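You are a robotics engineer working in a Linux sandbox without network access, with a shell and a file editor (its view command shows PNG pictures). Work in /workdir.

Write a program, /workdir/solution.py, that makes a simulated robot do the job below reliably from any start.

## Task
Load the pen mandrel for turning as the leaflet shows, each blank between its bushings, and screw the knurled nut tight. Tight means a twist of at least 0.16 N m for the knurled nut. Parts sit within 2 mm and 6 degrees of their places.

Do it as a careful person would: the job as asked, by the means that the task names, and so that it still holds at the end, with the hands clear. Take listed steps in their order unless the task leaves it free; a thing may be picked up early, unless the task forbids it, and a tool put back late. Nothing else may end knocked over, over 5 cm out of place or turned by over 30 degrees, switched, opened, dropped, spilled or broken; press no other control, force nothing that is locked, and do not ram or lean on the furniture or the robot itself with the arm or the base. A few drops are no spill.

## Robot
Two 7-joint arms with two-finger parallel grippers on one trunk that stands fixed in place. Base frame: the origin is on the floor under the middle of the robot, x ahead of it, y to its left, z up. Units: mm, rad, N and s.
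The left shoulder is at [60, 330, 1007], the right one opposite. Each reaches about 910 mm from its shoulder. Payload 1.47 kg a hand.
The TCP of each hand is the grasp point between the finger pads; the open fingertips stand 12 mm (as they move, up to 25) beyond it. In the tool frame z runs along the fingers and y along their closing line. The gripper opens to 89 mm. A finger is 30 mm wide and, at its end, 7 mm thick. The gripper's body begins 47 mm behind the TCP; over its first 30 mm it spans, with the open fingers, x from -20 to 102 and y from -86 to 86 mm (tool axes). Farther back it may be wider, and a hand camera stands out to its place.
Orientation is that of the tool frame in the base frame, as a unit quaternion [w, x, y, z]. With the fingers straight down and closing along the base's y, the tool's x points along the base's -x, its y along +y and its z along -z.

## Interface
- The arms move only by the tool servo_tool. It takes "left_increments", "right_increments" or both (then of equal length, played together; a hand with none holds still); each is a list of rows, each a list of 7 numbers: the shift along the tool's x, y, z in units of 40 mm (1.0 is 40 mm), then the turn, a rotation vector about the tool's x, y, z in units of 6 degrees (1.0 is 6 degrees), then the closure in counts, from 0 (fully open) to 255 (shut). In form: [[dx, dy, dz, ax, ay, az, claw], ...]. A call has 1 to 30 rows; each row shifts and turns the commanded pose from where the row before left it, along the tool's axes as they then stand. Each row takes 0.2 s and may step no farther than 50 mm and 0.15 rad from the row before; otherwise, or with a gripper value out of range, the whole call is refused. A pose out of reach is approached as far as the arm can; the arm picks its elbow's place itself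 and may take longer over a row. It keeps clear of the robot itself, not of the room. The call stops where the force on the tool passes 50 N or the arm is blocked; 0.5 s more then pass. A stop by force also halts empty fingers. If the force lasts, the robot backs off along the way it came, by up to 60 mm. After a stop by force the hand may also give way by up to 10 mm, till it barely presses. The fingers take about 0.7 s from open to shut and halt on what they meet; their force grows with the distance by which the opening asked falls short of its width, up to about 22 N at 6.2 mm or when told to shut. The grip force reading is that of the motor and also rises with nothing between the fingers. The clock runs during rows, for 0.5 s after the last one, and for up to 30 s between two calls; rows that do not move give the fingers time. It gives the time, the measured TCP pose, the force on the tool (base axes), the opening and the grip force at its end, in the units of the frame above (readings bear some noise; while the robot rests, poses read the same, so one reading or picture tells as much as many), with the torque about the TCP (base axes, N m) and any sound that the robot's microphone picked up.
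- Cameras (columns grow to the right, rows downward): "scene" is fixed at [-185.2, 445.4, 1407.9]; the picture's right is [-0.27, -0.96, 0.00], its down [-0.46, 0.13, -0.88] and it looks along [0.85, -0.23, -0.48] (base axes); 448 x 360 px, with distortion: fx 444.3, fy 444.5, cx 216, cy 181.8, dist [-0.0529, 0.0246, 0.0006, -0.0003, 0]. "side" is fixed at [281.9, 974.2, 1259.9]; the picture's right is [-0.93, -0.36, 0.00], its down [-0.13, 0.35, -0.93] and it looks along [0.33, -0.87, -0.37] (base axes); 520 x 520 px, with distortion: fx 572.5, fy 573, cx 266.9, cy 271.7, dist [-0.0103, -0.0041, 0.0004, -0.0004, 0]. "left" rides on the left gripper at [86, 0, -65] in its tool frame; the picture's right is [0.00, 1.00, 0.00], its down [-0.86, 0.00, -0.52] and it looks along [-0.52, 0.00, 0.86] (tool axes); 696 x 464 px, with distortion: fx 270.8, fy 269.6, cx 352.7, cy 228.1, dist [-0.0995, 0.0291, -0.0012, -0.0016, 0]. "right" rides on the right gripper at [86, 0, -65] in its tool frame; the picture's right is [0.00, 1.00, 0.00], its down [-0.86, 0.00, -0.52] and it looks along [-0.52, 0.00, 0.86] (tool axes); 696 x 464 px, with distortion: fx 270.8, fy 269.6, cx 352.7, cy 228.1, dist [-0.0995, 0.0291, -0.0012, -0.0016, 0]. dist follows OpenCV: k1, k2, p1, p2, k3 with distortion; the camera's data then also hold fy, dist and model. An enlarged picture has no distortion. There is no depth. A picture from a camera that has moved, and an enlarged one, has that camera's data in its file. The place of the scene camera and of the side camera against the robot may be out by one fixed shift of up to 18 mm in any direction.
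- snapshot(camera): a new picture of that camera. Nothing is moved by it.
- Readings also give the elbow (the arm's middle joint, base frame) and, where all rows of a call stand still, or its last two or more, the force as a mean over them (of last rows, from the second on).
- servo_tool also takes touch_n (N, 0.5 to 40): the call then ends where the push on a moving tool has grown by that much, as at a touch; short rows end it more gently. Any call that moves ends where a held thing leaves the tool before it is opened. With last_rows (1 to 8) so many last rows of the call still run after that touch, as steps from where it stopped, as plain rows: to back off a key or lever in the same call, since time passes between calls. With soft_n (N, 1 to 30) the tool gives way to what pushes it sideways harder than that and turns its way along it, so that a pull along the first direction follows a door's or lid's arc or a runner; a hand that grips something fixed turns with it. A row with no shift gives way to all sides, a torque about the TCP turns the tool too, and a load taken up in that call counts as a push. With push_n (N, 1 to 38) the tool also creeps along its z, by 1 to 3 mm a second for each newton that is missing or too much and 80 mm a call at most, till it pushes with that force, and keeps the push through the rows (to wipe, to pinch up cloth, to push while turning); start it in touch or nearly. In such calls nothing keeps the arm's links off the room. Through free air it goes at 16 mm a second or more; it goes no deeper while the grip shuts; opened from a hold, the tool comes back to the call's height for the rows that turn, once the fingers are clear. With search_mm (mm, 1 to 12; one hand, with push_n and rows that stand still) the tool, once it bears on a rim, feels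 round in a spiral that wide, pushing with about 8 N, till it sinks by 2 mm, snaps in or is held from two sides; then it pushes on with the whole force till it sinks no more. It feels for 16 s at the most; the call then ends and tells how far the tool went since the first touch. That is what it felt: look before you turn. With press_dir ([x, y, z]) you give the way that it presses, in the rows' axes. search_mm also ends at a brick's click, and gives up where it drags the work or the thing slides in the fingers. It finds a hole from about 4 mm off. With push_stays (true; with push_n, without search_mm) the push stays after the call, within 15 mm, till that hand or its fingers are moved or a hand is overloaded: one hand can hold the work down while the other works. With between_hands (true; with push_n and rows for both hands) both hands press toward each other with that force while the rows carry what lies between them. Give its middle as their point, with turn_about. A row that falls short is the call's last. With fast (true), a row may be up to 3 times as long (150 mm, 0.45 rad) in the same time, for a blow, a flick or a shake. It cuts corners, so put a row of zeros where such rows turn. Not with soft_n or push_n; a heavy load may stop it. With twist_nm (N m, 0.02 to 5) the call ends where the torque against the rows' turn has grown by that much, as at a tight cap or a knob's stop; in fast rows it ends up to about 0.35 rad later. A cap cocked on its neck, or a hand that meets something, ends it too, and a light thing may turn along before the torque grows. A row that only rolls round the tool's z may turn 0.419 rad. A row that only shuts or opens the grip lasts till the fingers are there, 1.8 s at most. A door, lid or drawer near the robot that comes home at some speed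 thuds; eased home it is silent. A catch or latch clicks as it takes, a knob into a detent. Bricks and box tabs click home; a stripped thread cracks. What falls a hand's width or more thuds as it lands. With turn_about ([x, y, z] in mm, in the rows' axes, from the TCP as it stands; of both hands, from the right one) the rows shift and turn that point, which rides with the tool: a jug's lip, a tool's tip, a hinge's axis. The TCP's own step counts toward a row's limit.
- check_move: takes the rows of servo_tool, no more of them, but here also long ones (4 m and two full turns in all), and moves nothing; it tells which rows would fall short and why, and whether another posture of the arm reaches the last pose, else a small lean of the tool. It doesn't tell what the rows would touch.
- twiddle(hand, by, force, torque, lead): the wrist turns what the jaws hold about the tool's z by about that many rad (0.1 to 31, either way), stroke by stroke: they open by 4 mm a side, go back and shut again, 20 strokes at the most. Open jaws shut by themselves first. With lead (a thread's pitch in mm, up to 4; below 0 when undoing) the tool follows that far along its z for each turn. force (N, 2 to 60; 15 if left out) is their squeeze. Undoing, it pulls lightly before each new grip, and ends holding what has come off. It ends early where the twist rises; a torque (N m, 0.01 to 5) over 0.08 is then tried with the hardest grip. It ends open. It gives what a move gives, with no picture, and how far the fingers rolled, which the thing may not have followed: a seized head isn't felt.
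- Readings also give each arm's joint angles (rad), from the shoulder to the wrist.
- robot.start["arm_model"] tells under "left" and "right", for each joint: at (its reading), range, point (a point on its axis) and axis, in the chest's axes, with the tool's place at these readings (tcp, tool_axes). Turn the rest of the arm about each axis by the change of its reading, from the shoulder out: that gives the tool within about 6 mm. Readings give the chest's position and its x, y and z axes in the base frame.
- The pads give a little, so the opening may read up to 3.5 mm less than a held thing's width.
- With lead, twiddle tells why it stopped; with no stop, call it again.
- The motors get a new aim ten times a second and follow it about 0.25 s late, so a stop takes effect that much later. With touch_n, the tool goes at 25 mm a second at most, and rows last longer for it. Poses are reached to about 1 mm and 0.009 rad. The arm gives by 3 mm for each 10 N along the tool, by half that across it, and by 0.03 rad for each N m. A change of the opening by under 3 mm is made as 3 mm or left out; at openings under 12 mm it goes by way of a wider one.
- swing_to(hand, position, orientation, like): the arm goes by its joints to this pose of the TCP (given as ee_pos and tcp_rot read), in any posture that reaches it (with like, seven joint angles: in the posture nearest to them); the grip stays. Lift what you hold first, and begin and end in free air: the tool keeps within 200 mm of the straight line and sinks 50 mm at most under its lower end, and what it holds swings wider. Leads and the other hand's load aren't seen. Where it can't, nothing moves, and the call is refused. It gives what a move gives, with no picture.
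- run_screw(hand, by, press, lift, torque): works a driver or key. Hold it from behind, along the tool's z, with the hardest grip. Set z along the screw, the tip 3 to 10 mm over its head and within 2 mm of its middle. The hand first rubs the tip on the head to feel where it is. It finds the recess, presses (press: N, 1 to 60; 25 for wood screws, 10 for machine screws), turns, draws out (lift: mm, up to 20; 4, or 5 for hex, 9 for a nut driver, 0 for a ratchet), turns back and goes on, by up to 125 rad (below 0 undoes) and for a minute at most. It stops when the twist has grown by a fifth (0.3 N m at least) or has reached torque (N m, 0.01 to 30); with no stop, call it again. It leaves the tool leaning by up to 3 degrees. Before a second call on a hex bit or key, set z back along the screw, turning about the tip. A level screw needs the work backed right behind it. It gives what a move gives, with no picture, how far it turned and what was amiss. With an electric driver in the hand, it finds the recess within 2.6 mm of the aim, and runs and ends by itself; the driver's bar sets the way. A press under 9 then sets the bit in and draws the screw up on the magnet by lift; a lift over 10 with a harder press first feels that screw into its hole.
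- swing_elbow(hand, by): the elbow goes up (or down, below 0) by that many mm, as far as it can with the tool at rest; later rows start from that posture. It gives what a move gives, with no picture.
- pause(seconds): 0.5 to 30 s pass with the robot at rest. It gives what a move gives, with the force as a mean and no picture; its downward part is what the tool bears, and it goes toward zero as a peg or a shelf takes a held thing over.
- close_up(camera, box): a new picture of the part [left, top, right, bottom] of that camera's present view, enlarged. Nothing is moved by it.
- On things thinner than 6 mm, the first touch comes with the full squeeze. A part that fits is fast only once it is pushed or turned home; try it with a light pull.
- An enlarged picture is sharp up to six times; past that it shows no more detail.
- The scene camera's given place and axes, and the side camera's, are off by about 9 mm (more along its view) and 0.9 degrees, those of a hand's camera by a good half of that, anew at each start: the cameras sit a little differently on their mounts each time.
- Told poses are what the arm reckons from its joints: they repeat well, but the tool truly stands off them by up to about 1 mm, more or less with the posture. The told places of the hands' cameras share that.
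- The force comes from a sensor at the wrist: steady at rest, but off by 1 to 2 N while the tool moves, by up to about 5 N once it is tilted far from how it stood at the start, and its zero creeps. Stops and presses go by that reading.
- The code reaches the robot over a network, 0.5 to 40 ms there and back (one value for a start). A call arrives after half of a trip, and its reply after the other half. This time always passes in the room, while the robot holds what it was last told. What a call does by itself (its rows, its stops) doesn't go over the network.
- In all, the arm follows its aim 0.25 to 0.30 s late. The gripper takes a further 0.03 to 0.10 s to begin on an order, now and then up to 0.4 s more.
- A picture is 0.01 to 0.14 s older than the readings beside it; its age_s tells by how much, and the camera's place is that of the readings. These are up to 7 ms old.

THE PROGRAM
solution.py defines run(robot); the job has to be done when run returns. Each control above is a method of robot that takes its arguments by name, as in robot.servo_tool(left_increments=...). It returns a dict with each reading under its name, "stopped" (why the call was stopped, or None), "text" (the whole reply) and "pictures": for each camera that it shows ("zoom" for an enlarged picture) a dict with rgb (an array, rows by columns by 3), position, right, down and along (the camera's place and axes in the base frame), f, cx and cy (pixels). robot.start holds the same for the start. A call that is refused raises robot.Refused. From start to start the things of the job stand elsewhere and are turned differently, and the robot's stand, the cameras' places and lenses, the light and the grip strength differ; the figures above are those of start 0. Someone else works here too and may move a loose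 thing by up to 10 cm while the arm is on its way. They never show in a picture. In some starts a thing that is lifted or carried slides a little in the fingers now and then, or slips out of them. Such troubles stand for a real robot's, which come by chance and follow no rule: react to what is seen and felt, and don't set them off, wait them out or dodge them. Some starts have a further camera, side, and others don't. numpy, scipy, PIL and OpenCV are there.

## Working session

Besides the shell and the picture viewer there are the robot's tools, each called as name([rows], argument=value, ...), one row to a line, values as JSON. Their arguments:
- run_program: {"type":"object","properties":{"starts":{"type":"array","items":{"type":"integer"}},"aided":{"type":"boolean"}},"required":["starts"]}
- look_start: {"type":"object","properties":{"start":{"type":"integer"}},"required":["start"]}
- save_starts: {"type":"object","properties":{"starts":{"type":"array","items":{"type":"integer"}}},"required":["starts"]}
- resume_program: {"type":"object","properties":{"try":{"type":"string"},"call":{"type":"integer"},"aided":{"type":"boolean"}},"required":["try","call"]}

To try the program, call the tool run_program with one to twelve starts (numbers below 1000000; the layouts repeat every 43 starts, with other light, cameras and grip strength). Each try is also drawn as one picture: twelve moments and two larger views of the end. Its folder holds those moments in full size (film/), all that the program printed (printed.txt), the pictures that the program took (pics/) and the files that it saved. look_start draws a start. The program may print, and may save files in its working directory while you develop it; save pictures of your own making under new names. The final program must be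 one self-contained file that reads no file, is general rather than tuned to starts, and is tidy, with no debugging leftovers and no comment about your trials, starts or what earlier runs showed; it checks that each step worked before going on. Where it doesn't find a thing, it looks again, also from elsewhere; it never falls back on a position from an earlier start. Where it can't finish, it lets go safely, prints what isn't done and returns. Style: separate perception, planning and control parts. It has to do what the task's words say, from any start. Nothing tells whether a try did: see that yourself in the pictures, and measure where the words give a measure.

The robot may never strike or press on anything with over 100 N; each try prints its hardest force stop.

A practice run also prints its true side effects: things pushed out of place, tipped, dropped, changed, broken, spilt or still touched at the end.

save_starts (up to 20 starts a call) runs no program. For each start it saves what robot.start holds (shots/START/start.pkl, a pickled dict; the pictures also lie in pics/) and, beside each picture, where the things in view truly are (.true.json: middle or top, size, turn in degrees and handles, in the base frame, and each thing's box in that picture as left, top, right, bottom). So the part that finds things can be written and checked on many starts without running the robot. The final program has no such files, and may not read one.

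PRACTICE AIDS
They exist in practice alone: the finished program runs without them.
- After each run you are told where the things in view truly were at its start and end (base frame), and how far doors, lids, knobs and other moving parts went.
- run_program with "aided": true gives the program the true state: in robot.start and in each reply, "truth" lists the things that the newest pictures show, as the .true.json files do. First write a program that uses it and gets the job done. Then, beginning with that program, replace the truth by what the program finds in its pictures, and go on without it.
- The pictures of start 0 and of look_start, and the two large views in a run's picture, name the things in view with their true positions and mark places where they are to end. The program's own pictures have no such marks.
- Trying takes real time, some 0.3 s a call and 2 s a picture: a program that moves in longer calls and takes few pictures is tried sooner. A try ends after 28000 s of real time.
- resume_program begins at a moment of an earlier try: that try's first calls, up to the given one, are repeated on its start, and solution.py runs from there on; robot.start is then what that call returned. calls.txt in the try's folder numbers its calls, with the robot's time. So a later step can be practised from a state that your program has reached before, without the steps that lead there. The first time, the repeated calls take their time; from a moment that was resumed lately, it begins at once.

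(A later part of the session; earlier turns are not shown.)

```bash
cd /workdir && cat src/30_pictures.py src/32_mandrel.py src/34_bench.py
```

```text
# ======================================================================================
# Perception: pictures, and fitting models to their edges
# ======================================================================================

class Picture:
    """A picture with its camera. `mount` corrects the told camera pose; `blinds` are boxes in the way."""
    FAINT, STRONG = 2.0, 6.0    # the least strength of an edge, and the most that counts beyond it

    def __init__(self, shot, mount=np.zeros(6), blinds=()):
        self.shot, self.blinds = shot, blinds
        self.rgb = np.asarray(shot["rgb"])
        told = Pose(shot["position"], np.stack([shot["right"], shot["down"], shot["along"]], 1))
        self.camera = told.nudged(mount, told.R)
        self.eye = self.camera.p

    def remounted(self, mount):
        return Picture(self.shot, mount, self.blinds)

    def project(self, points):
        local = self.camera.to_local(points)
        depth = np.maximum(local[..., 2], 1e-3)
        x, y = local[..., 0] / depth, local[..., 1] / depth
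        if "dist" in self.shot:
            k1, k2, p1, p2, k3 = self.shot["dist"]
            rr = np.minimum(x * x + y * y, 9.0)
            gain = 1 + rr * (k1 + rr * (k2 + rr * k3))
            x, y = (x * gain + 2 * p1 * x * y + p2 * (rr + 2 * x * x),
                    y * gain + 2 * p2 * x * y + p1 * (rr + 2 * y * y))
        f = self.shot["f"]
        return np.stack([self.shot["cx"] + f * x, self.shot["cy"] + self.shot.get("fy", f) * y], -1)

    def scale(self, point):
        """Pixels to the millimetre at that point."""
        return self.shot["f"] / max(self.camera.to_local(point)[2], 1.0)

    def frames(self, points, border=3):
        local, pixel = self.camera.to_local(points), self.project(points)
        size = np.array(self.rgb.shape[1::-1])
        ahead = local[..., 2] > 0.5 * np.linalg.norm(local, axis=-1)
        return ahead & ((pixel > border) & (pixel < size - 1 - border)).all(-1)

    def shows(self, points, border=3):
        seen = self.frames(points, border)
        for box in self.blinds:
            seen[seen] = ~box.hides(points[seen], self.eye)
        return seen

    @staticmethod
    def sample(image, pixels):
        flat = pixels.reshape(-1, 2).astype(np.float32)
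        padded = np.pad(flat, ((0, -len(flat) % 1024), (0, 0))).reshape(-1, 1024, 2)
        values = cv2.remap(image, padded, None, cv2.INTER_LINEAR, borderMode=cv2.BORDER_REPLICATE)
        return values.reshape(-1, *image.shape[2:])[:len(flat)].reshape(*pixels.shape[:-1], *image.shape[2:])

    @cached_property
    def smooth(self):
        return cv2.GaussianBlur(self.rgb.astype(np.float32), (0, 0), 0.9)

    def colours(self, points):
        return self.sample(self.smooth, self.project(points))

    def tones(self, points):
        """Lightness, warmth and yellowness at the points."""
        red, green, blue = np.moveaxis(np.log(self.colours(points) + 8), -1, 0)
        return np.stack([(red + green + blue) / 3, (red - blue) / 2, 2 * green - red - blue], -1)

    @cached_property
    def slopes(self):
        """The colour gradient's tensor (xx, xy, yy), on a scale that lifts dark edges."""
        tone = 100 * np.log(self.smooth + 25)
        grey = tone.mean(2, keepdims=True)
        tone = grey + 1.5 * (tone - grey)
        gx, gy = (cv2.Sobel(tone, cv2.CV_32F, dx, 1 - dx, scale=0.125) for dx in (1, 0))
        return np.stack([(gx * gx).mean(2), (gx * gy).mean(2), (gy * gy).mean(2)], -1)

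    @cached_property
    def ridges(self):
        """The pixels on the crests of edges, and for each its normal and a weight."""
        xx, xy, yy = np.moveaxis(self.slopes, -1, 0)
        strength, angle = np.sqrt(xx + yy), 0.5 * np.arctan2(2 * xy, xx - yy)
        pixels = np.argwhere(strength > self.FAINT)[:, ::-1]
        here, across = (image[pixels[:, 1], pixels[:, 0]] for image in (strength, angle))
        across = np.stack([np.cos(across), np.sin(across)], 1)
        crest = (here >= self.sample(strength, pixels + across)) & (here >= self.sample(strength, pixels - across))
        return pixels[crest].astype(float), across[crest], np.minimum(here[crest] - self.FAINT, self.STRONG)

    def edge_strength(self, pixels, normals):
        """How much more the colour changes across an edge with these normals than along it."""
        xx, xy, yy = np.moveaxis(self.sample(self.slopes, pixels), -1, 0)
        nx, ny = normals[..., 0], normals[..., 1]
        across = np.maximum(xx * nx * nx + 2 * xy * nx * ny + yy * ny * ny, 0)
        return np.maximum(np.sqrt(across) - 1.5 * np.sqrt(np.maximum(xx + yy - across, 0)), 0)

    def outline(self, model, pose, step):
        """The model's visible edge points, in its own frame, and their normals in the picture."""
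        local, tangents = model.edges(pose.to_local(self.eye), step)
        points = pose.to_world(local)
        along = self.project(points + 0.2 * tangents @ pose.R.T) - self.project(points)
        size = np.linalg.norm(along, axis=1)
        keep = self.shows(points) & (size > 0.06 * self.scale(pose.p))
        along = along[keep] / size[keep, None]
        return local[keep], np.stack([-along[:, 1], along[:, 0]], 1)


def evidence(strength):
    return strength / (strength + 1.5)


def edge_scores(model, pose, pictures, shifts=np.zeros((1, 3)), step=1.5):
    """For each shift of the pose, the share (0..1) of the model's edges that the pictures bear out."""
    total, count = np.zeros(len(shifts)), 0
    for picture in pictures:
        local, normals = picture.outline(model, pose, step)
        if len(local):
            pixels = picture.project(pose.to_world(local) + shifts[:, None])
            total += evidence(picture.edge_strength(pixels, normals)).sum(1)
            count += len(local)
    return total / max(count, 20)


def search(model, poses, pictures, shifts, step=1.5):
    """The best of the poses, each tried at all shifts, and its score."""
    best = (-1.0, None)
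    for pose in poses:
        scores = edge_scores(model, pose, pictures, shifts, step)
        if scores.max() > best[0]:
            best = (scores.max(), pose.shifted(shifts[scores.argmax()]))
    return best[1], best[0]


def nearest_edges(picture, pixels, normals, reach):
    """Offsets along the normals to the best edge within `reach` pixels, and how sure each is."""
    offsets = np.linspace(-reach, reach, 2 * int(np.ceil(1.5 * reach)) + 1)
    strength = picture.edge_strength(pixels[:, None] + offsets[:, None] * normals[:, None], normals[:, None])
    before, here, after = strength[:, :-2], strength[:, 1:-1], strength[:, 2:]
    merit = np.where((here >= before) & (here > after), evidence(here), 0) * np.exp(-0.7 * (offsets[1:-1] / reach) ** 2)
    rows, best = np.arange(len(pixels)), merit.argmax(1)
    a, b, c = before[rows, best], here[rows, best], after[rows, best]
    fine = np.clip(0.5 * (a - c) / np.minimum(a - 2 * b + c, -1e-6), -0.5, 0.5)
    return offsets[best + 1] + fine * (offsets[1] - offsets[0]), merit[rows, best]


def refine(model, start, pictures, freedom, axes=np.eye(3), reaches=(1.5, 1.0, 0.6, 0.4), step=0.7):
    """Pull the model onto the pictures' edges. `freedom` gives the likely size of its three
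    shifts and three turns in `axes`; `reaches` are the distances (mm) searched round by round."""
    freedom = np.maximum(np.asarray(freedom, float), 1e-6)
    change, probe = np.zeros(6), np.array([0.05] * 3 + [5e-4] * 3)
    for reach in reaches:
        pose, slopes, gaps, weights = start.nudged(change, axes), [], [], []
        probed = [start.nudged(change + d, axes) for d in np.diag(probe)]
        for picture in pictures:
            local, normals = picture.outline(model, pose, step)
            if len(local) < 5:
                continue
            scale, pixels = picture.scale(pose.p), picture.project(pose.to_world(local))
            offsets, sureness = nearest_edges(picture, pixels, normals, max(2.0, reach * scale))
            moves = np.stack([picture.project(other.to_world(local)) - pixels for other in probed], -1)
            slopes.append((moves * normals[..., None]).sum(1) / probe / scale)
            gaps.append(offsets / scale)
            weights.append(sureness ** 2 / (0.15 ** 2 + (1.0 / scale) ** 2))
        if not gaps:
            break
        slopes, gaps, weights = np.concatenate(slopes) * freedom, np.concatenate(gaps), np.concatenate(weights)
        update = np.zeros(6)
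        for softness in (1.0, 0.5, 0.3, 0.3, 0.3):
            w = weights / (1 + ((gaps - slopes @ update) / (softness * reach)) ** 2) ** 2
            update = np.linalg.solve(slopes.T @ (w[:, None] * slopes) + np.eye(6), slopes.T @ (w * gaps) - change / freedom)
        change = change + update * freedom
    return start.nudged(change, axes)


def warmth(rgb):
    """Positive for wood and brass, near zero for grey, negative for the blue bench."""
    return (rgb[..., 0] - rgb[..., 2]) / (rgb[..., 0] + rgb[..., 2] + 16)


class Plan:
    """A raster on a level plane: rows run along the frame's x, columns along its y."""

    def __init__(self, frame, half_x, half_y, step):
        xs, ys = span(half_x, step), span(half_y, step)
        self.frame, self.step = frame, step
        self.local = grid(xs, ys, [0]).reshape(len(xs), len(ys), 3)
        self.points = frame.to_world(self.local)

    def view(self, picture, lift=0.0):
        """The picture's colours on the raster, and where it has any."""
        points = self.points + lift * UP
        return picture.colours(points), picture.frames(points)


def convolved(image, kernel):
    return cv2.filter2D(image.astype(np.float32), -1, (kernel / kernel.sum()).astype(np.float32), borderType=cv2.BORDER_CONSTANT)


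def kernel_axes(half, step, yaw):
    """Coordinates of a kernel's cells along and across a direction."""
    x, y = np.meshgrid(span(half, step), span(half, step), indexing="ij")
    return x * np.cos(yaw) + y * np.sin(yaw), y * np.cos(yaw) - x * np.sin(yaw)


# ======================================================================================
# Perception: the mandrel, and the hand camera's true mounting
# ======================================================================================

def spot_mandrel(pictures, step=4.0):
    """Rough poses of the mandrel's base, best first: an orange rectangle on blue with a dark middle."""
    plan = Plan(Pose([650, 0, BENCH_HEIGHT + Mandrel.BASE_THICKNESS]), 450, 750, step)
    yaws, (a, b) = deg(np.arange(0, 180, 7.5)), Mandrel.BASE
    votes = np.zeros((len(yaws), *plan.points.shape[:2]), np.float32)
    for picture in pictures:
        rgb, seen = plan.view(picture)
        orange = np.clip((warmth(rgb) - 0.1) / 0.2, 0, 1) * seen
        blue = np.clip(0.3 - warmth(rgb) / 0.12, 0, 1) * seen
        for vote, yaw in zip(votes, yaws):
            u, v = np.abs(kernel_axes(100, step, yaw))
            wood = convolved(orange, (u < a - 2) & (v < b - 2) & (np.hypot(u, v) > 22))
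            middle = convolved(orange, np.hypot(u, v) < 12)
            around = convolved(blue - orange, (u < a + 20) & (v < b + 20) & ((u > a + 2) | (v > b + 2)))
            vote += ndimage.gaussian_filter(wood ** 2 * np.clip(wood - middle + 0.2, 0, 0.7) * np.clip(around + 0.2, 0, 1), 4 / step)
    best, found = votes.max(0), []
    while best.max() > 0.04 and len(found) < 3:
        cell = np.unravel_index(best.argmax(), best.shape)
        found.append(yawed(plan.points[cell], yaws[votes[(slice(None), *cell)].argmax()]))
        best[np.linalg.norm(plan.points - plan.points[cell], axis=-1) < 90] = 0
    return found


def fit_mandrel(picture, guess, slack):
    """The mandrel's pose as this one picture shows it, searched within `slack` mm of the guess; None if absent."""
    turns = span(deg(slack / 2), deg(1.5))
    shifts = grid(span(slack, 1.2), span(slack, 1.2), span(slack, 8.0)) @ [EX, EY, unit(picture.eye - guess.p)]
    pose, _ = search(Mandrel, [guess.nudged(np.r_[0, 0, 0, 0, 0, turn]) for turn in turns], [picture], shifts, step=4.0)
    pose = refine(Mandrel, pose, [picture], [3, 3, 8, 0.003, 0.003, 0.02], reaches=(2.0, 1.5, 1.0, 0.7))
    tip, score = find_tip(picture, pose, 5.0)
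    if score < 0.3:
        return None
    pose = refine(Mandrel, aimed_at(pose, tip), [picture], [2, 2, 2, 0.01, 0.01, 0.02], reaches=(0.8, 0.5, 0.4))
    return pose if edge_scores(Mandrel, pose, [picture])[0] > 0.5 else None


def aimed_at(mandrel, tip):
    """The mandrel tilted about its foot until its rod points at the given tip."""
    axis = mandrel.R[:, 2]
    return Pose(mandrel.p, rotation(np.cross(axis, unit(tip - mandrel.p))) @ mandrel.R)


def find_tip(picture, mandrel, slack):
    """Where the rod's end shows, taken at its known height, and how well."""
    guess = Pose(mandrel.to_world(Mandrel.LANDMARKS[-1]))
    pose, _ = search(RodTip, [guess], [picture], grid(span(slack, 0.15), span(slack, 0.15), [0]))
    pose = refine(RodTip, pose, [picture], [0.5, 0.5, 0, 0, 0, 0], reaches=(0.3, 0.2))
    return pose.p, edge_scores(RodTip, pose, [picture])[0]


def fit_fingers(picture, fingers, tool):
    """The tool's pose as the picture shows it, and how well."""
    axes = picture.camera.R
    pose, _ = search(fingers, [tool], [picture], grid(span(6, 0.3), span(6, 0.3), span(8, 1.0)) @ axes.T)
    pose = refine(fingers, pose, [picture], [2, 2, 2, 0.002, 0.002, 0.005], axes, reaches=(0.8, 0.5, 0.3))
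    return pose, edge_scores(fingers, pose, [picture])[0]


def calibrate(sightings, anchors=()):
    """The one upright mandrel and the camera mount that explain all sightings, (picture, mandrel
    pose in it), and all anchors, (picture, known points, where they show in it)."""
    first = sightings[0][1]

    def misfit(picture, mount, points, seen):
        return (picture.remounted(mount).project(points) - picture.project(seen)).ravel() / picture.scale(seen.mean(0))

    def residuals(x):
        points = yawed(x[:3], x[3]).to_world(Mandrel.LANDMARKS)
        return np.concatenate([misfit(picture, x[4:], points, pose.to_world(Mandrel.LANDMARKS)) / 0.3 for picture, pose in sightings]
                              + [misfit(picture, x[4:], known, seen) / 0.12 for picture, known, seen in anchors]
                              + [x[4:7] / [6, 6, 20], x[7:] / 0.012])

    x = least_squares(residuals, np.r_[first.p, first.yaw, np.zeros(6)], loss="soft_l1", x_scale=[1, 1, 1, .01] + [1] * 3 + [.005] * 3).x
    return yawed(x[:3], x[3]), x[4:]


# ======================================================================================
# Perception: the fixtures on the bench
# ======================================================================================

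class Survey:
    """Views of the bench from several stations; each view is a mosaic of pictures."""

    def __init__(self, views, scene):
        self.views, self.scene = views, scene
        self.plan = Plan(scene.mandrel.at_height(scene.bench), 580, 280, 2.0)
        self.layers = {}
        for picture in sum(views, []):
            picture.blinds = [*picture.blinds, *scene.rod_blinds()]
        near = np.abs(self.plan.local[..., :2] / [280, 140]).max(-1) < 1
        tones = np.vstack([tone[seen & near] for tone, seen in self.layer(0)])
        self.bench_tone = np.median(tones[tones[:, 1] < np.median(tones[:, 1])], axis=0)

    def layer(self, lift):
        """For each view, its tones on the plan raised by `lift`, and where it has any."""
        if lift not in self.layers:
            self.layers[lift] = [self.tones(view, self.plan.points + lift * UP) for view in self.views]
        return self.layers[lift]

    @staticmethod
    def tones(view, points):
        tones, seen = np.zeros(points.shape, np.float32), np.zeros(points.shape[:2], bool)
        for picture in view:
            here = picture.shows(points)
            if here.any():
                tones[here] = picture.tones(points[here])
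                seen |= here
        return tones, seen

    def cover(self, shade, lift):
        """The share of the views that show the shade at each place of the raised plan, and where any view reaches."""
        total = sum(shade.match(tones - self.bench_tone) * seen for tones, seen in self.layer(lift))
        count = sum(seen.astype(np.float32) for _, seen in self.layer(lift))
        return total / np.maximum(count, 1), count > 0

    def highlights(self, shade, lift, size):
        """Like the share that `cover` gives, but of what differs from its surroundings that many mm across."""
        total, count = 0, 0
        for tones, seen in self.layer(lift):
            tones = tones - self.bench_tone
            coarse = np.clip(128 + tones * [50, 200, 120], 0, 255).round().astype(np.uint8)
            around = (cv2.medianBlur(coarse, int(size / self.plan.step) | 1) - 128.0) / [50, 200, 120]
            odd = np.clip(np.linalg.norm((tones - around) / [0.12, 0.04, 0.06], axis=-1) - 0.5, 0, 1)
            total, count = total + odd * (0.1 + 0.9 * shade.match(tones)) * seen, count + seen
        return total / np.maximum(count, 1)

    @cached_property
    def plate(self):
        """The left, right and front edges of the bench's blue plate, in the plan's frame."""
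        blue, us, vs = self.cover(BLUE, 0)[0] > 0.5, self.plan.local[:, 0, 0], self.plan.local[0, :, 1]
        share = blue[:, np.abs(vs) < 140].mean(1)
        if share.max() < 0.5 or blue.mean(0).max() < 0.2:
            raise Trouble("the bench could not be made out")
        return us[share > 0.1].min(), us[share > 0.25].max(), vs[blue.mean(0) > 0.15].min()

    def area(self, fixtures, overhang):
        """Where on the plan a thing can be: on the plate or within `overhang` of its left end, and not behind the leaflet."""
        (left, right, front), (u, v, _) = self.plate, np.moveaxis(self.plan.local, -1, 0)
        area = (u > left - overhang) & (u < right - 4) & (v > front)
        for leaflet in (fixture for fixture in fixtures if fixture.model is Leaflet):
            u, v, _ = leaflet.pose.coordinates(self.plan.points)
            area &= (v < -3) | (np.abs(u) > Leaflet.HALF_WIDTH + 0.8 * v)
        return area

    def bare_places(self):
        """Places with nothing but bench for some way round."""
        bare = ndimage.distance_transform_edt(self.cover(BLUE, 0)[0] > 0.3) * self.plan.step > 40
        return self.plan.points[::8, ::8][bare[::8, ::8]]

    def pictures_of(self, place):
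        """From each view, the picture that has the place nearest to its middle."""
        point = place + 20 * UP

        def off_middle(picture):
            return np.abs(picture.project(point) / picture.rgb.shape[1::-1] - 0.5).max()
        best = [min(view, key=off_middle) for view in self.views]
        return [picture for picture in best if picture.frames(point, 8)]

    def best_match(self, image, yaws, template, reach):
        """The pose on the plan at which template(u, v) -> (inside, outside) best fits the image, and how well."""
        plan, best = self.plan, (-np.inf, None)
        coarse = cv2.blur(image.astype(np.float32), (2, 2))[::2, ::2]
        for yaw in yaws:
            inside, outside = template(*kernel_axes(reach, 2 * plan.step, yaw))
            merit = convolved(coarse, inside) - convolved(coarse, outside)
            if merit.max() > best[0]:
                cell = np.unravel_index(merit.argmax(), merit.shape)
                best = (merit.max(), yawed(plan.points[::2, ::2][cell], plan.frame.yaw + yaw))
        return best[1], best[0]


def find_slab(survey, slab, area):
    """The fixture of that kind within the area of the plan; None if it is not to be seen."""
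    def template(u, v):
        over = np.maximum(np.abs(u) - slab.half[0], np.abs(v) - slab.half[1])
        return over < -2, (over > 2) & (over < 16)

    wood, seen = survey.cover(slab.shade, slab.height)
    guess, merit = survey.best_match(area * np.where(seen, wood, 0.4), deg(np.arange(0, 180, 5)), template, np.hypot(*slab.half) + 20)
    if merit < 0.25:
        return None
    guess = guess.shifted(slab.height * UP)
    pictures = [picture for view in survey.views for picture in view if picture.frames(guess.p, -150)]
    turned = [guess.nudged(np.r_[0, 0, 0, 0, 0, turn]) for turn in span(deg(7.5), deg(1.5))]
    slack = span(slab.half[0] / 4, 1.5)
    pose, _ = search(slab, turned, pictures, grid(slack, slack, [0]), step=3.0)
    return Fixture(slab, refine(slab, pose, pictures, [2, 2, 0, 0, 0, 0.03], reaches=(2.5, 1.5)))


def find_leaflet(survey):
    """By the line where the paper meets the bench."""
    def template(u, v):
        over = np.abs(u) - Leaflet.HALF_WIDTH
        return (over < 0) & (v > 2) & (v < 22), (over < 30) & (v > -22) & (v < np.where(over < 0, -2, 8))

    paper, _ = survey.cover(PAPER, 0)
    pose, merit = survey.best_match(paper * (survey.plan.local[..., 1] > -30), span(deg(44), deg(2)), template, Leaflet.HALF_WIDTH + 40)
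    return Fixture(Leaflet, pose) if merit > 0.25 else None


def find_fixtures(survey):
    """Those that can be made out; a wall is taken to stand where the bench ends on the right."""
    wall = Fixture(Wall, survey.plan.frame @ Pose(survey.plate[1] * EX))
    fixtures, taken = list(filter(None, [find_leaflet(survey), wall])), [survey.scene.base()]
    for slab, overhang in ((KIT_TRAY, np.inf), (BUSHING_BOARD, 60), (BLANK_STAND, 60)):
        vacant = np.all([box.distance(survey.plan.points + 8 * UP) > 3 for box in taken], axis=0)
        fixture = find_slab(survey, slab, vacant & survey.area(fixtures, overhang))
        if fixture:
            fixtures.append(fixture)
            taken.append(fixture.solids()[0])
    return fixtures
```

```bash
cd /workdir && cat src/38_checks.py src/40_kinematics.py src/42_grips.py; cat dev/ed.py; cat dev/t_parts.py; cat dev/d.sh
```

```text
# ======================================================================================
# Perception: close looks at one part
# ======================================================================================

def resting(part, picture, slack):
    """The part as the picture shows it, at rest within `slack` mm of where it was thought to be."""
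    kind, pose = part.kind, part.pose
    turns = span(deg(12), deg(4)) if kind.square or abs(part.axis[2]) < 0.99 else [0]
    shifts = grid(span(slack, 0.4), span(slack, 0.4), [0])
    pose, _ = search(kind, [pose.nudged(np.r_[0, 0, 0, 0, 0, turn]) for turn in turns], [picture], shifts)
    pose = settled(kind, pose, [picture], (0.9, 0.6, 0.4))
    return Sighting(Part(kind, pose), outline_score(kind, pose, picture))


def overturned(part):
    """The part with its ends swapped, filling the same room."""
    return Part(part.kind, part.pose @ FLIP)


def support(kind, pose, picture):
    """The length (mm) of the picture's edges that the part accounts for, each counted once, less
    a share of the length of the edges that it should show."""
    scale = picture.scale(pose.p)
    local, normals = picture.outline(kind, pose, 1 / scale)
    if len(local) < 20:
        return 0.0
    pixels, play = picture.project(pose.to_world(local)), 0.7 + 0.2 * scale
    offsets, sureness = nearest_edges(picture, pixels, normals, 3 * play)
    crowds = [KDTree(points).query_ball_point(points, 1.6, return_length=True) for points in (pixels + offsets[:, None] * normals, pixels)]
    return float((sureness * np.exp(-0.5 * (offsets / play) ** 2) / crowds[0] - 0.3 / crowds[1]).sum() * 3.2 / scale)


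def clutter(kind, pose, picture):
    """The length (mm) of the strong edges that show within the part's outline where it has none."""
    scale = picture.scale(pose.p)
    local, _ = picture.outline(kind, pose, 1 / scale)
    if len(local) < 20:
        return 0.0
    pixels, (ridges, _, weights) = picture.project(pose.to_world(local)), picture.ridges
    within = cv2.fillConvexPoly(np.zeros(picture.rgb.shape[:2], np.uint8), cv2.convexHull(pixels.round().astype(np.int32)), 1)
    strong = ridges[(weights == Picture.STRONG) & (within[tuple(ridges[:, ::-1].astype(int).T)] > 0)]
    gaps = KDTree(pixels).query(strong)[0]
    return float((1 - np.exp(-0.5 * (gaps / (1.4 + 0.4 * scale)) ** 2)).sum() / scale)


def between_fingers(kind, expected, tool, picture):
    """The held part's pose as the picture shows it. It may have slid along the pads and turned about their
    closing line; a turn, or a slide along the line of sight, is only believed if it fits clearly better."""
    closing = tool.R[:, 1]
    across = unit(np.cross(closing, expected.p - picture.eye))
    axes = np.stack([np.cross(closing, across), closing, across], 1)

    def fitted(turn, depths, freedom):
        shifts = grid(depths, span(1.6, 0.4), span(12, 0.4)) @ axes.T
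        pose, _ = search(kind, [expected.nudged(np.r_[0, 0, 0, turn * closing])], [picture], shifts)
        pose = refine(kind, pose, [picture], [freedom, 0.7, 1.5, 0.01, 0.02, 0.01], axes, (0.9, 0.6, 0.4, 0.3))
        doubt = 8 * abs(turn) + (0.25 * clutter(kind, pose, picture) if kind.square else 0)
        return support(kind, pose, picture), doubt, pose

    turns, depths = (span(deg(20), deg(1)), span(12, 2.0)) if kind.square else (span(deg(30), deg(3)), span(8, 2.0))
    still, doubt, pose = fitted(0.0, [0], 0.15)
    slid, other_doubt, other = max((fitted(turn, depths, 1.0) for turn in turns), key=lambda fit: fit[0] - fit[1])
    if max(still, slid) < 8:
        return expected
    return other if slid - other_doubt > 1.12 * still + 1 - doubt else pose


class Stacked:
    """A kind of part on the rod, less the edges that the rod or the part below it hides or shares."""

    def __init__(self, kind):
        self.kind = kind

    def edges(self, eye, step):
        points, tangents = self.kind.edges(eye, step)
        shown = (points[:, 2] > self.kind.level(self.kind.band[0]) + 1) & (np.hypot(points[:, 0], points[:, 1]) > 5)
        return points[shown], tangents[shown]


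def on_rod(scene, picture):
    """How far over its seat the next part shows on the rod, and how well."""
    kind, seat = STACK[scene.loaded], scene.seat(scene.loaded)
    model, sideways = Stacked(kind), unit(np.cross(UP, picture.eye - seat.p))
    poses = [seat @ yawed([0, 0, 0], turn) for turn in (span(deg(44), deg(4)) if kind.square else [0])]
    pose, score = search(model, poses, [picture], grid(span(2.4, 0.3), np.arange(-3.5, 14, 0.3)) @ [sideways, UP], step=0.7)
    return pose.p[2] - seat.p[2], score

# ======================================================================================
# Planning: the arm's reach and postures
# ======================================================================================

class Chain:
    """The kinematics of one arm."""
    WRIST_BACK, WRIST_ASIDE, WRIST_REACH = 247.0, 76.0, 645.0   # from the TCP along and across the tool; from the shoulder
    MARGIN = np.array([0.3, 0.2, 0.3, 0.22, 0.3, 0.25, 0.3])    # kept from each joint's ends
    POSTURE = np.array([0, 0, 4e-4, 0, 4e-5, 0, 0])             # how firmly each joint is drawn to zero

    def __init__(self, model, chest_position, chest_axes):
        chest = Pose(chest_position, np.array(chest_axes, float).T)
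        self.points, self.axes = chest.to_world(model["point"]), np.array(model["axis"]) @ chest.R.T
        self.tool = chest @ Pose(model["tcp"], np.array(model["tool_axes"], float).T)
        self.at, self.limits = np.array(model["at"]), np.array(model["range"])
        self.shoulder = self.points[0]

    def forward(self, joints):
        """A point on each joint's axis, the axes, and the tool's pose."""
        R, p, points, axes = np.eye(3), np.zeros(3), [], []
        for point, axis, angle in zip(self.points, self.axes, joints - self.at):
            points.append(R @ point + p)
            axes.append(R @ axis)
            R = R @ rotation(axis * angle)
            p = points[-1] - R @ point
        return np.array(points), np.array(axes), Pose(p, R) @ self.tool

    def outward(self, point):
        return azimuth_of(point - self.shoulder)

    def seed(self, pose, bend=1.0):
        """Joint angles of the elbow-up posture with that bend of the wrist, roughly right for the pose."""
        joints = np.array([0.0, 0.4, 0.0, 1.6, 0.0, bend, 0.0])
        wrist = pose.to_world([0, 0, -self.WRIST_BACK])
        joints[0] = self.outward(wrist) * np.sign(self.axes[0, 2])
        _, axes, tool = self.forward(joints)
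        joints[6] = wrap(hand_azimuth(pose) - self.outward(wrist)) * -np.sign(axes[6] @ tool.R[:, 2])
        return joints

    def step(self, pose, joints, pull):
        """The least change of the joints toward the pose, each drawn to zero by `pull`, and how far off the pose they are."""
        points, axes, tool = self.forward(joints)
        error = np.r_[(pose.p - tool.p) / 300, rotation_vector(pose.R @ tool.R.T)]
        jacobian = np.vstack([np.cross(axes, tool.p - points).T / 300, axes.T])
        step = np.linalg.solve(jacobian.T @ jacobian + np.diag(pull + 2e-4), jacobian.T @ error - pull * joints)
        return step * min(1.0, 0.4 / max(np.abs(step).max(), 1e-9)), np.linalg.norm(error)

    def solve(self, pose, joints=None):
        """Joint angles for the pose with the elbow up, clear of the joints' ends; None if there are none."""
        x, y, z = pose.to_local(self.shoulder)
        if np.hypot(np.hypot(x, y) - self.WRIST_ASIDE, z + self.WRIST_BACK) > self.WRIST_REACH:
            return None
        joints = self.seed(pose) if joints is None else joints
        for _ in range(40):
            step, error = self.step(pose, joints, self.POSTURE)
            joints = np.clip(joints + step, self.limits[:, 0] + self.MARGIN, self.limits[:, 1] - self.MARGIN)
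            if np.abs(step).max() < 2e-3:
                break
        return joints if error < 0.006 else None

    def track(self, poses, joints):
        """The joint angles at poses that lie close together, as the servo would find them: by the least
        motion from these. None if the arm falls short or a joint comes near its end."""
        path = []
        for pose in poses:
            for _ in range(6):
                step, error = self.step(pose, joints, np.zeros(7))
                joints = joints + step
                if error < 0.01:
                    break
            if error > 0.01 or (np.abs(joints[:, None] - self.limits).min(1) < self.MARGIN / 2).any() or joints[3] < self.MARGIN[3]:
                return None
            path.append(joints)

    def solutions(self, pose):
        """Joint angles for the pose with the wrist bent one way and the other; those with the least rolled forearm first."""
        found = (self.solve(pose, self.seed(pose, bend)) for bend in (1.0, -1.0))
        return sorted((joints for joints in found if joints is not None), key=lambda joints: abs(joints[4]))


def hand_azimuth(pose):
    return azimuth_of(np.cross(UP, pose.R[:, 1]))


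def viewpoint(target, distance, azimuth, tilt, slant=0.0):
    """A tool pose whose camera is at that distance from the target, looking `slant` off straight down toward the azimuth."""
    R = facing(azimuth, tilt)
    eye = target - distance * (np.sin(slant) * heading(azimuth) - np.cos(slant) * UP)
    return Pose(eye - R @ CAMERA_IN_TOOL.p, R)


# ======================================================================================
# Planning: clearances and grips
# ======================================================================================

LEAST_CLEARANCE = 1.2
GOOD_CLEARANCE = 5.0
RELEASE_PLAY = 8.0      # how much wider than a part the fingers open to let go of it


@lru_cache(maxsize=None)
def hand_spheres(opening):
    """The hand as groups of points in the tool frame, each with the room that it needs; the pads come first."""
    pads, backs = finger_boxes(opening)[0::4], [box for k, box in enumerate(finger_boxes(opening)) if k % 4]
    groups = [(pads, 3.5, 0.0), (backs, 5.0, 0.5), (CAMERA_BOXES, 5.0, 2.0)]
    return [(np.vstack([box.surface(step) for box in boxes]), room) for boxes, step, room in groups] + [(body_points(), 3.5)]


@lru_cache(maxsize=None)
def finger_points(opening):
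    """A few points on the pads and the plates behind them."""
    boxes = finger_boxes(opening)
    return np.vstack([box.surface(7.5) for box in boxes[0::4] + boxes[1::4]])


def clearance(points, radii, solids):
    """The least gap between the spheres and the solids, counted up to twice a good one."""
    middle, least = points.mean(0), 2 * GOOD_CLEARANCE
    size = np.linalg.norm(points - middle, axis=1).max() + np.max(radii)
    for solid in solids:
        if solid.distance(middle) - size < least:
            least = min(least, float((solid.distance(points) - radii).min()))
    return least


def room_at(places, points, solids):
    """The gap between the solids and the points, shifted to each of the places; zero where it is too small."""
    room = np.full(len(places), 2 * GOOD_CLEARANCE)
    for some in (points[::11], points):
        for solid in solids:
            left = room > LEAST_CLEARANCE
            room[left] = np.minimum(room[left], solid.distance(some + places[left, None]).min(1))
    return np.where(room > LEAST_CLEARANCE, room, 0)


def hand_clearance(pose, opening, solids):
    return min(clearance(pose.to_world(points), room, solids) for points, room in hand_spheres(round(opening)))


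def arm_spheres(chain, joints):
    """Middles and radii of spheres that fill out the wrist and the forearm."""
    points, axes, tool = chain.forward(joints)
    flange = tool.to_world(np.linspace([0, 0, -185], [0, 0, -265], 4))
    to_elbow = axes[4] * np.sign(axes[4] @ (points[3] - points[5]))
    wrist = points[5] + grid([0, 45, 90], [-32, 0, 32]) @ [to_elbow, axes[5]]
    forearm = points[5] + np.arange(135, 360, 45)[:, None] * to_elbow
    return np.vstack([flange, (flange[1] + points[5]) / 2, wrist, forearm, points[3]]), np.repeat([45, 48, 62, 70], [5, 9, 5, 1])


def arm_clearance(chain, path, solids):
    """The least gap between the arm and the solids, over the sets of joint angles."""
    middles, radii = zip(*(arm_spheres(chain, joints) for joints in path))
    return float(min((solid.distance(np.vstack(middles)) - np.concatenate(radii)).min() for solid in solids))


@dataclass(frozen=True)
class Grip:
    """How the fingers hold an upright band of that width and length: their tilt, and how far
    ahead of its axis and above its lower end their corner stands."""
    width: float
    length: float
    tilt: float
    ahead: float
    up: float

    @cached_property
    def tool(self):
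        """The tool's pose in a frame at the band's middle, with the camera's side toward x."""
        R = facing(0, self.tilt)
        return Pose([self.ahead, 0, self.up - self.length / 2] - R @ [-FINGER_HALF_WIDTH, 0, fingertip_reach(self.width)], R)

    @cached_property
    def contact(self):
        """The length of band that lies between the pads even if the aim is a little off."""
        ahead, up = np.array([[-1.5], [1.5]]) - self.ahead, np.arange(0.25, self.length, 0.5) - self.up
        across, behind = ahead * np.cos(self.tilt) + up * np.sin(self.tilt), up * np.cos(self.tilt) - ahead * np.sin(self.tilt)
        return 0.5 * ((0 < across) & (across < 2 * FINGER_HALF_WIDTH) & (0 < behind) & (behind < 38)).sum(1).min()

    @cached_property
    def cost(self):
        wanted, foot = (18.0, 16.0) if self.length > 30 else (min(9.0, self.length - 2.5), 2.5)
        off_centre = abs(self.ahead + FINGER_HALF_WIDTH) if self.tilt < deg(10) else 0.0
        return 0.8 * max(0.0, wanted - self.contact) + 0.1 * abs(self.up - foot) + 0.02 * abs(self.ahead) + 0.1 * off_centre


@lru_cache(maxsize=None)
def grips(width, length, tilt):
    """The sound grips at that tilt, best first."""
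    ups = np.arange(-4.0, 40.0, 4.0) if length > 30 else np.r_[-24:0:2.0, 0.5:8:1.0, 9:20:2.0]
    every = (Grip(width, length, tilt, ahead, up) for ahead, up in grid(np.arange(-28.5, 13.0, 1.5), ups))
    return sorted((grip for grip in every if grip.contact >= (12 if length > 30 else 5)), key=lambda grip: grip.cost)


@dataclass
class Handle:
    """A stretch of a part that the fingers can close on: its frame has x toward the camera's side."""
    part: Part
    frame: Pose
    width: float
    length: float
    loose: bool = False     # the part may turn as the fingers close


def handles(part, spin_step=deg(15)):
    """The ways to close on the part across its band."""
    kind, found = part.kind, []
    middle = part.pose @ Pose(kind.level(np.mean(kind.band)) * UP)
    for frame, held in ((middle, part), (middle @ FLIP, Part(kind, part.pose @ FLIP) if kind.reversible else part)):
        if kind.square:
            spins = deg([0, 90, 180, 270])
        elif abs(part.axis[2]) > 0.87:
            spins = np.arange(0, 2 * np.pi, spin_step)
        else:
            spins = azimuth_of(frame.R[2]) + np.pi + deg([0, -15, 15, 180, 165, 195])
        found += [Handle(held, frame @ yawed([0, 0, 0], spin), 2 * kind.radius, kind.band[1] - kind.band[0]) for spin in spins]
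    return found


def end_handles(part):
    """The ways to close on the two ends of a lying part."""
    kind, across = part.kind, unit(np.cross(part.axis, UP) + 1e-9)
    face = 2 * min(kind.barrels[0][0], kind.barrels[-1][0])
    return [Handle(part, Pose(part.pose.p, np.stack([side * across, side * part.axis, np.cross(across, part.axis)], 1)), kind.length, face)
            for side in (-1, 1) if abs(part.axis[2]) < 0.6]



def loose_handles(part):
    """The ways to close on the part from any side."""
    kind, found = part.kind, []
    for spin, roll in deg(grid(range(0, 360, 20), [0, -25, 25])):
        frame = Pose(part.pose.p, rotation(spin * UP) @ rotation(roll * EX))
        half = max(kind.extent(side * frame.R[:, 1] @ part.pose.R) for side in (-1, 1))
        found.append(Handle(part, frame, 2 * round(half), min(2 * kind.radius, kind.length), loose=True))
    return found
def sub(p,*pairs):
    p='/workdir/src/'+p; s=open(p).read()
    for a,b in pairs:
        assert s.count(a)==1,(p,a,s.count(a)); s=s.replace(a,b)
    open(p,'w').write(s)
def cut(p,a,b,new):
    p='/workdir/src/'+p; s=open(p).read(); i=s.index(a); j=s.index(b,i) if b else len(s); open(p,'w').write(s[:i]+new+s[j:])
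from draw import *
import time
PartFinder.POSSIBLE=0.0
for s,f in first_surveys()[int(sys.argv[1])::2]:
    M,views,P=f(); sc=Scene(M); sv=Survey(views,sc); sc.fixtures=find_fixtures(sv); t0=time.time()
    pf=PartFinder(sv); F=pf.find_all(STACK); out=''
    for f in F:
        c=[p for p in P if p.kind is f.part.kind]
        p=min(c,key=lambda p:np.linalg.norm(p.pose.p-f.part.pose.p)); e=np.linalg.norm(p.pose.p-f.part.pose.p)
        a=p.axis@f.part.axis; a=np.degrees(np.arccos(min(1,abs(a) if p.kind.reversible or abs(p.axis[2])<.9 else a)))
        if abs(p.axis[2])<.9: a=abs(np.degrees(np.arccos(abs(p.axis[2]))-np.arccos(abs(f.part.axis[2]))))
        flag=e>6 or a>8
        if flag or f.score<.33: out+=f' |{p.kind.name[:9]} {f.score:.2f}'+(f' **{e:.0f}mm {a:.0f}d' if flag else '')
    if out or len(F)<8 or len(sc.fixtures)<5: print(f'{s} {time.time()-t0:4.1f}s n={len(F)} fix={len(sc.fixtures)}',out,flush=True)
python3 /workdir/dev/dig.py "$@" | grep -v "on_rod\|TROUBLE.*slipped\|raise_elbow\|MESS dropped" | sed 's/INJECT slip at/INJ/; s/true tilt/tt/; s/knurled //g; s/ bushing//g; s/ way [0-9]//g; s/ flips.*| tw/ tw/' | cut -c1-${W:-200}
```

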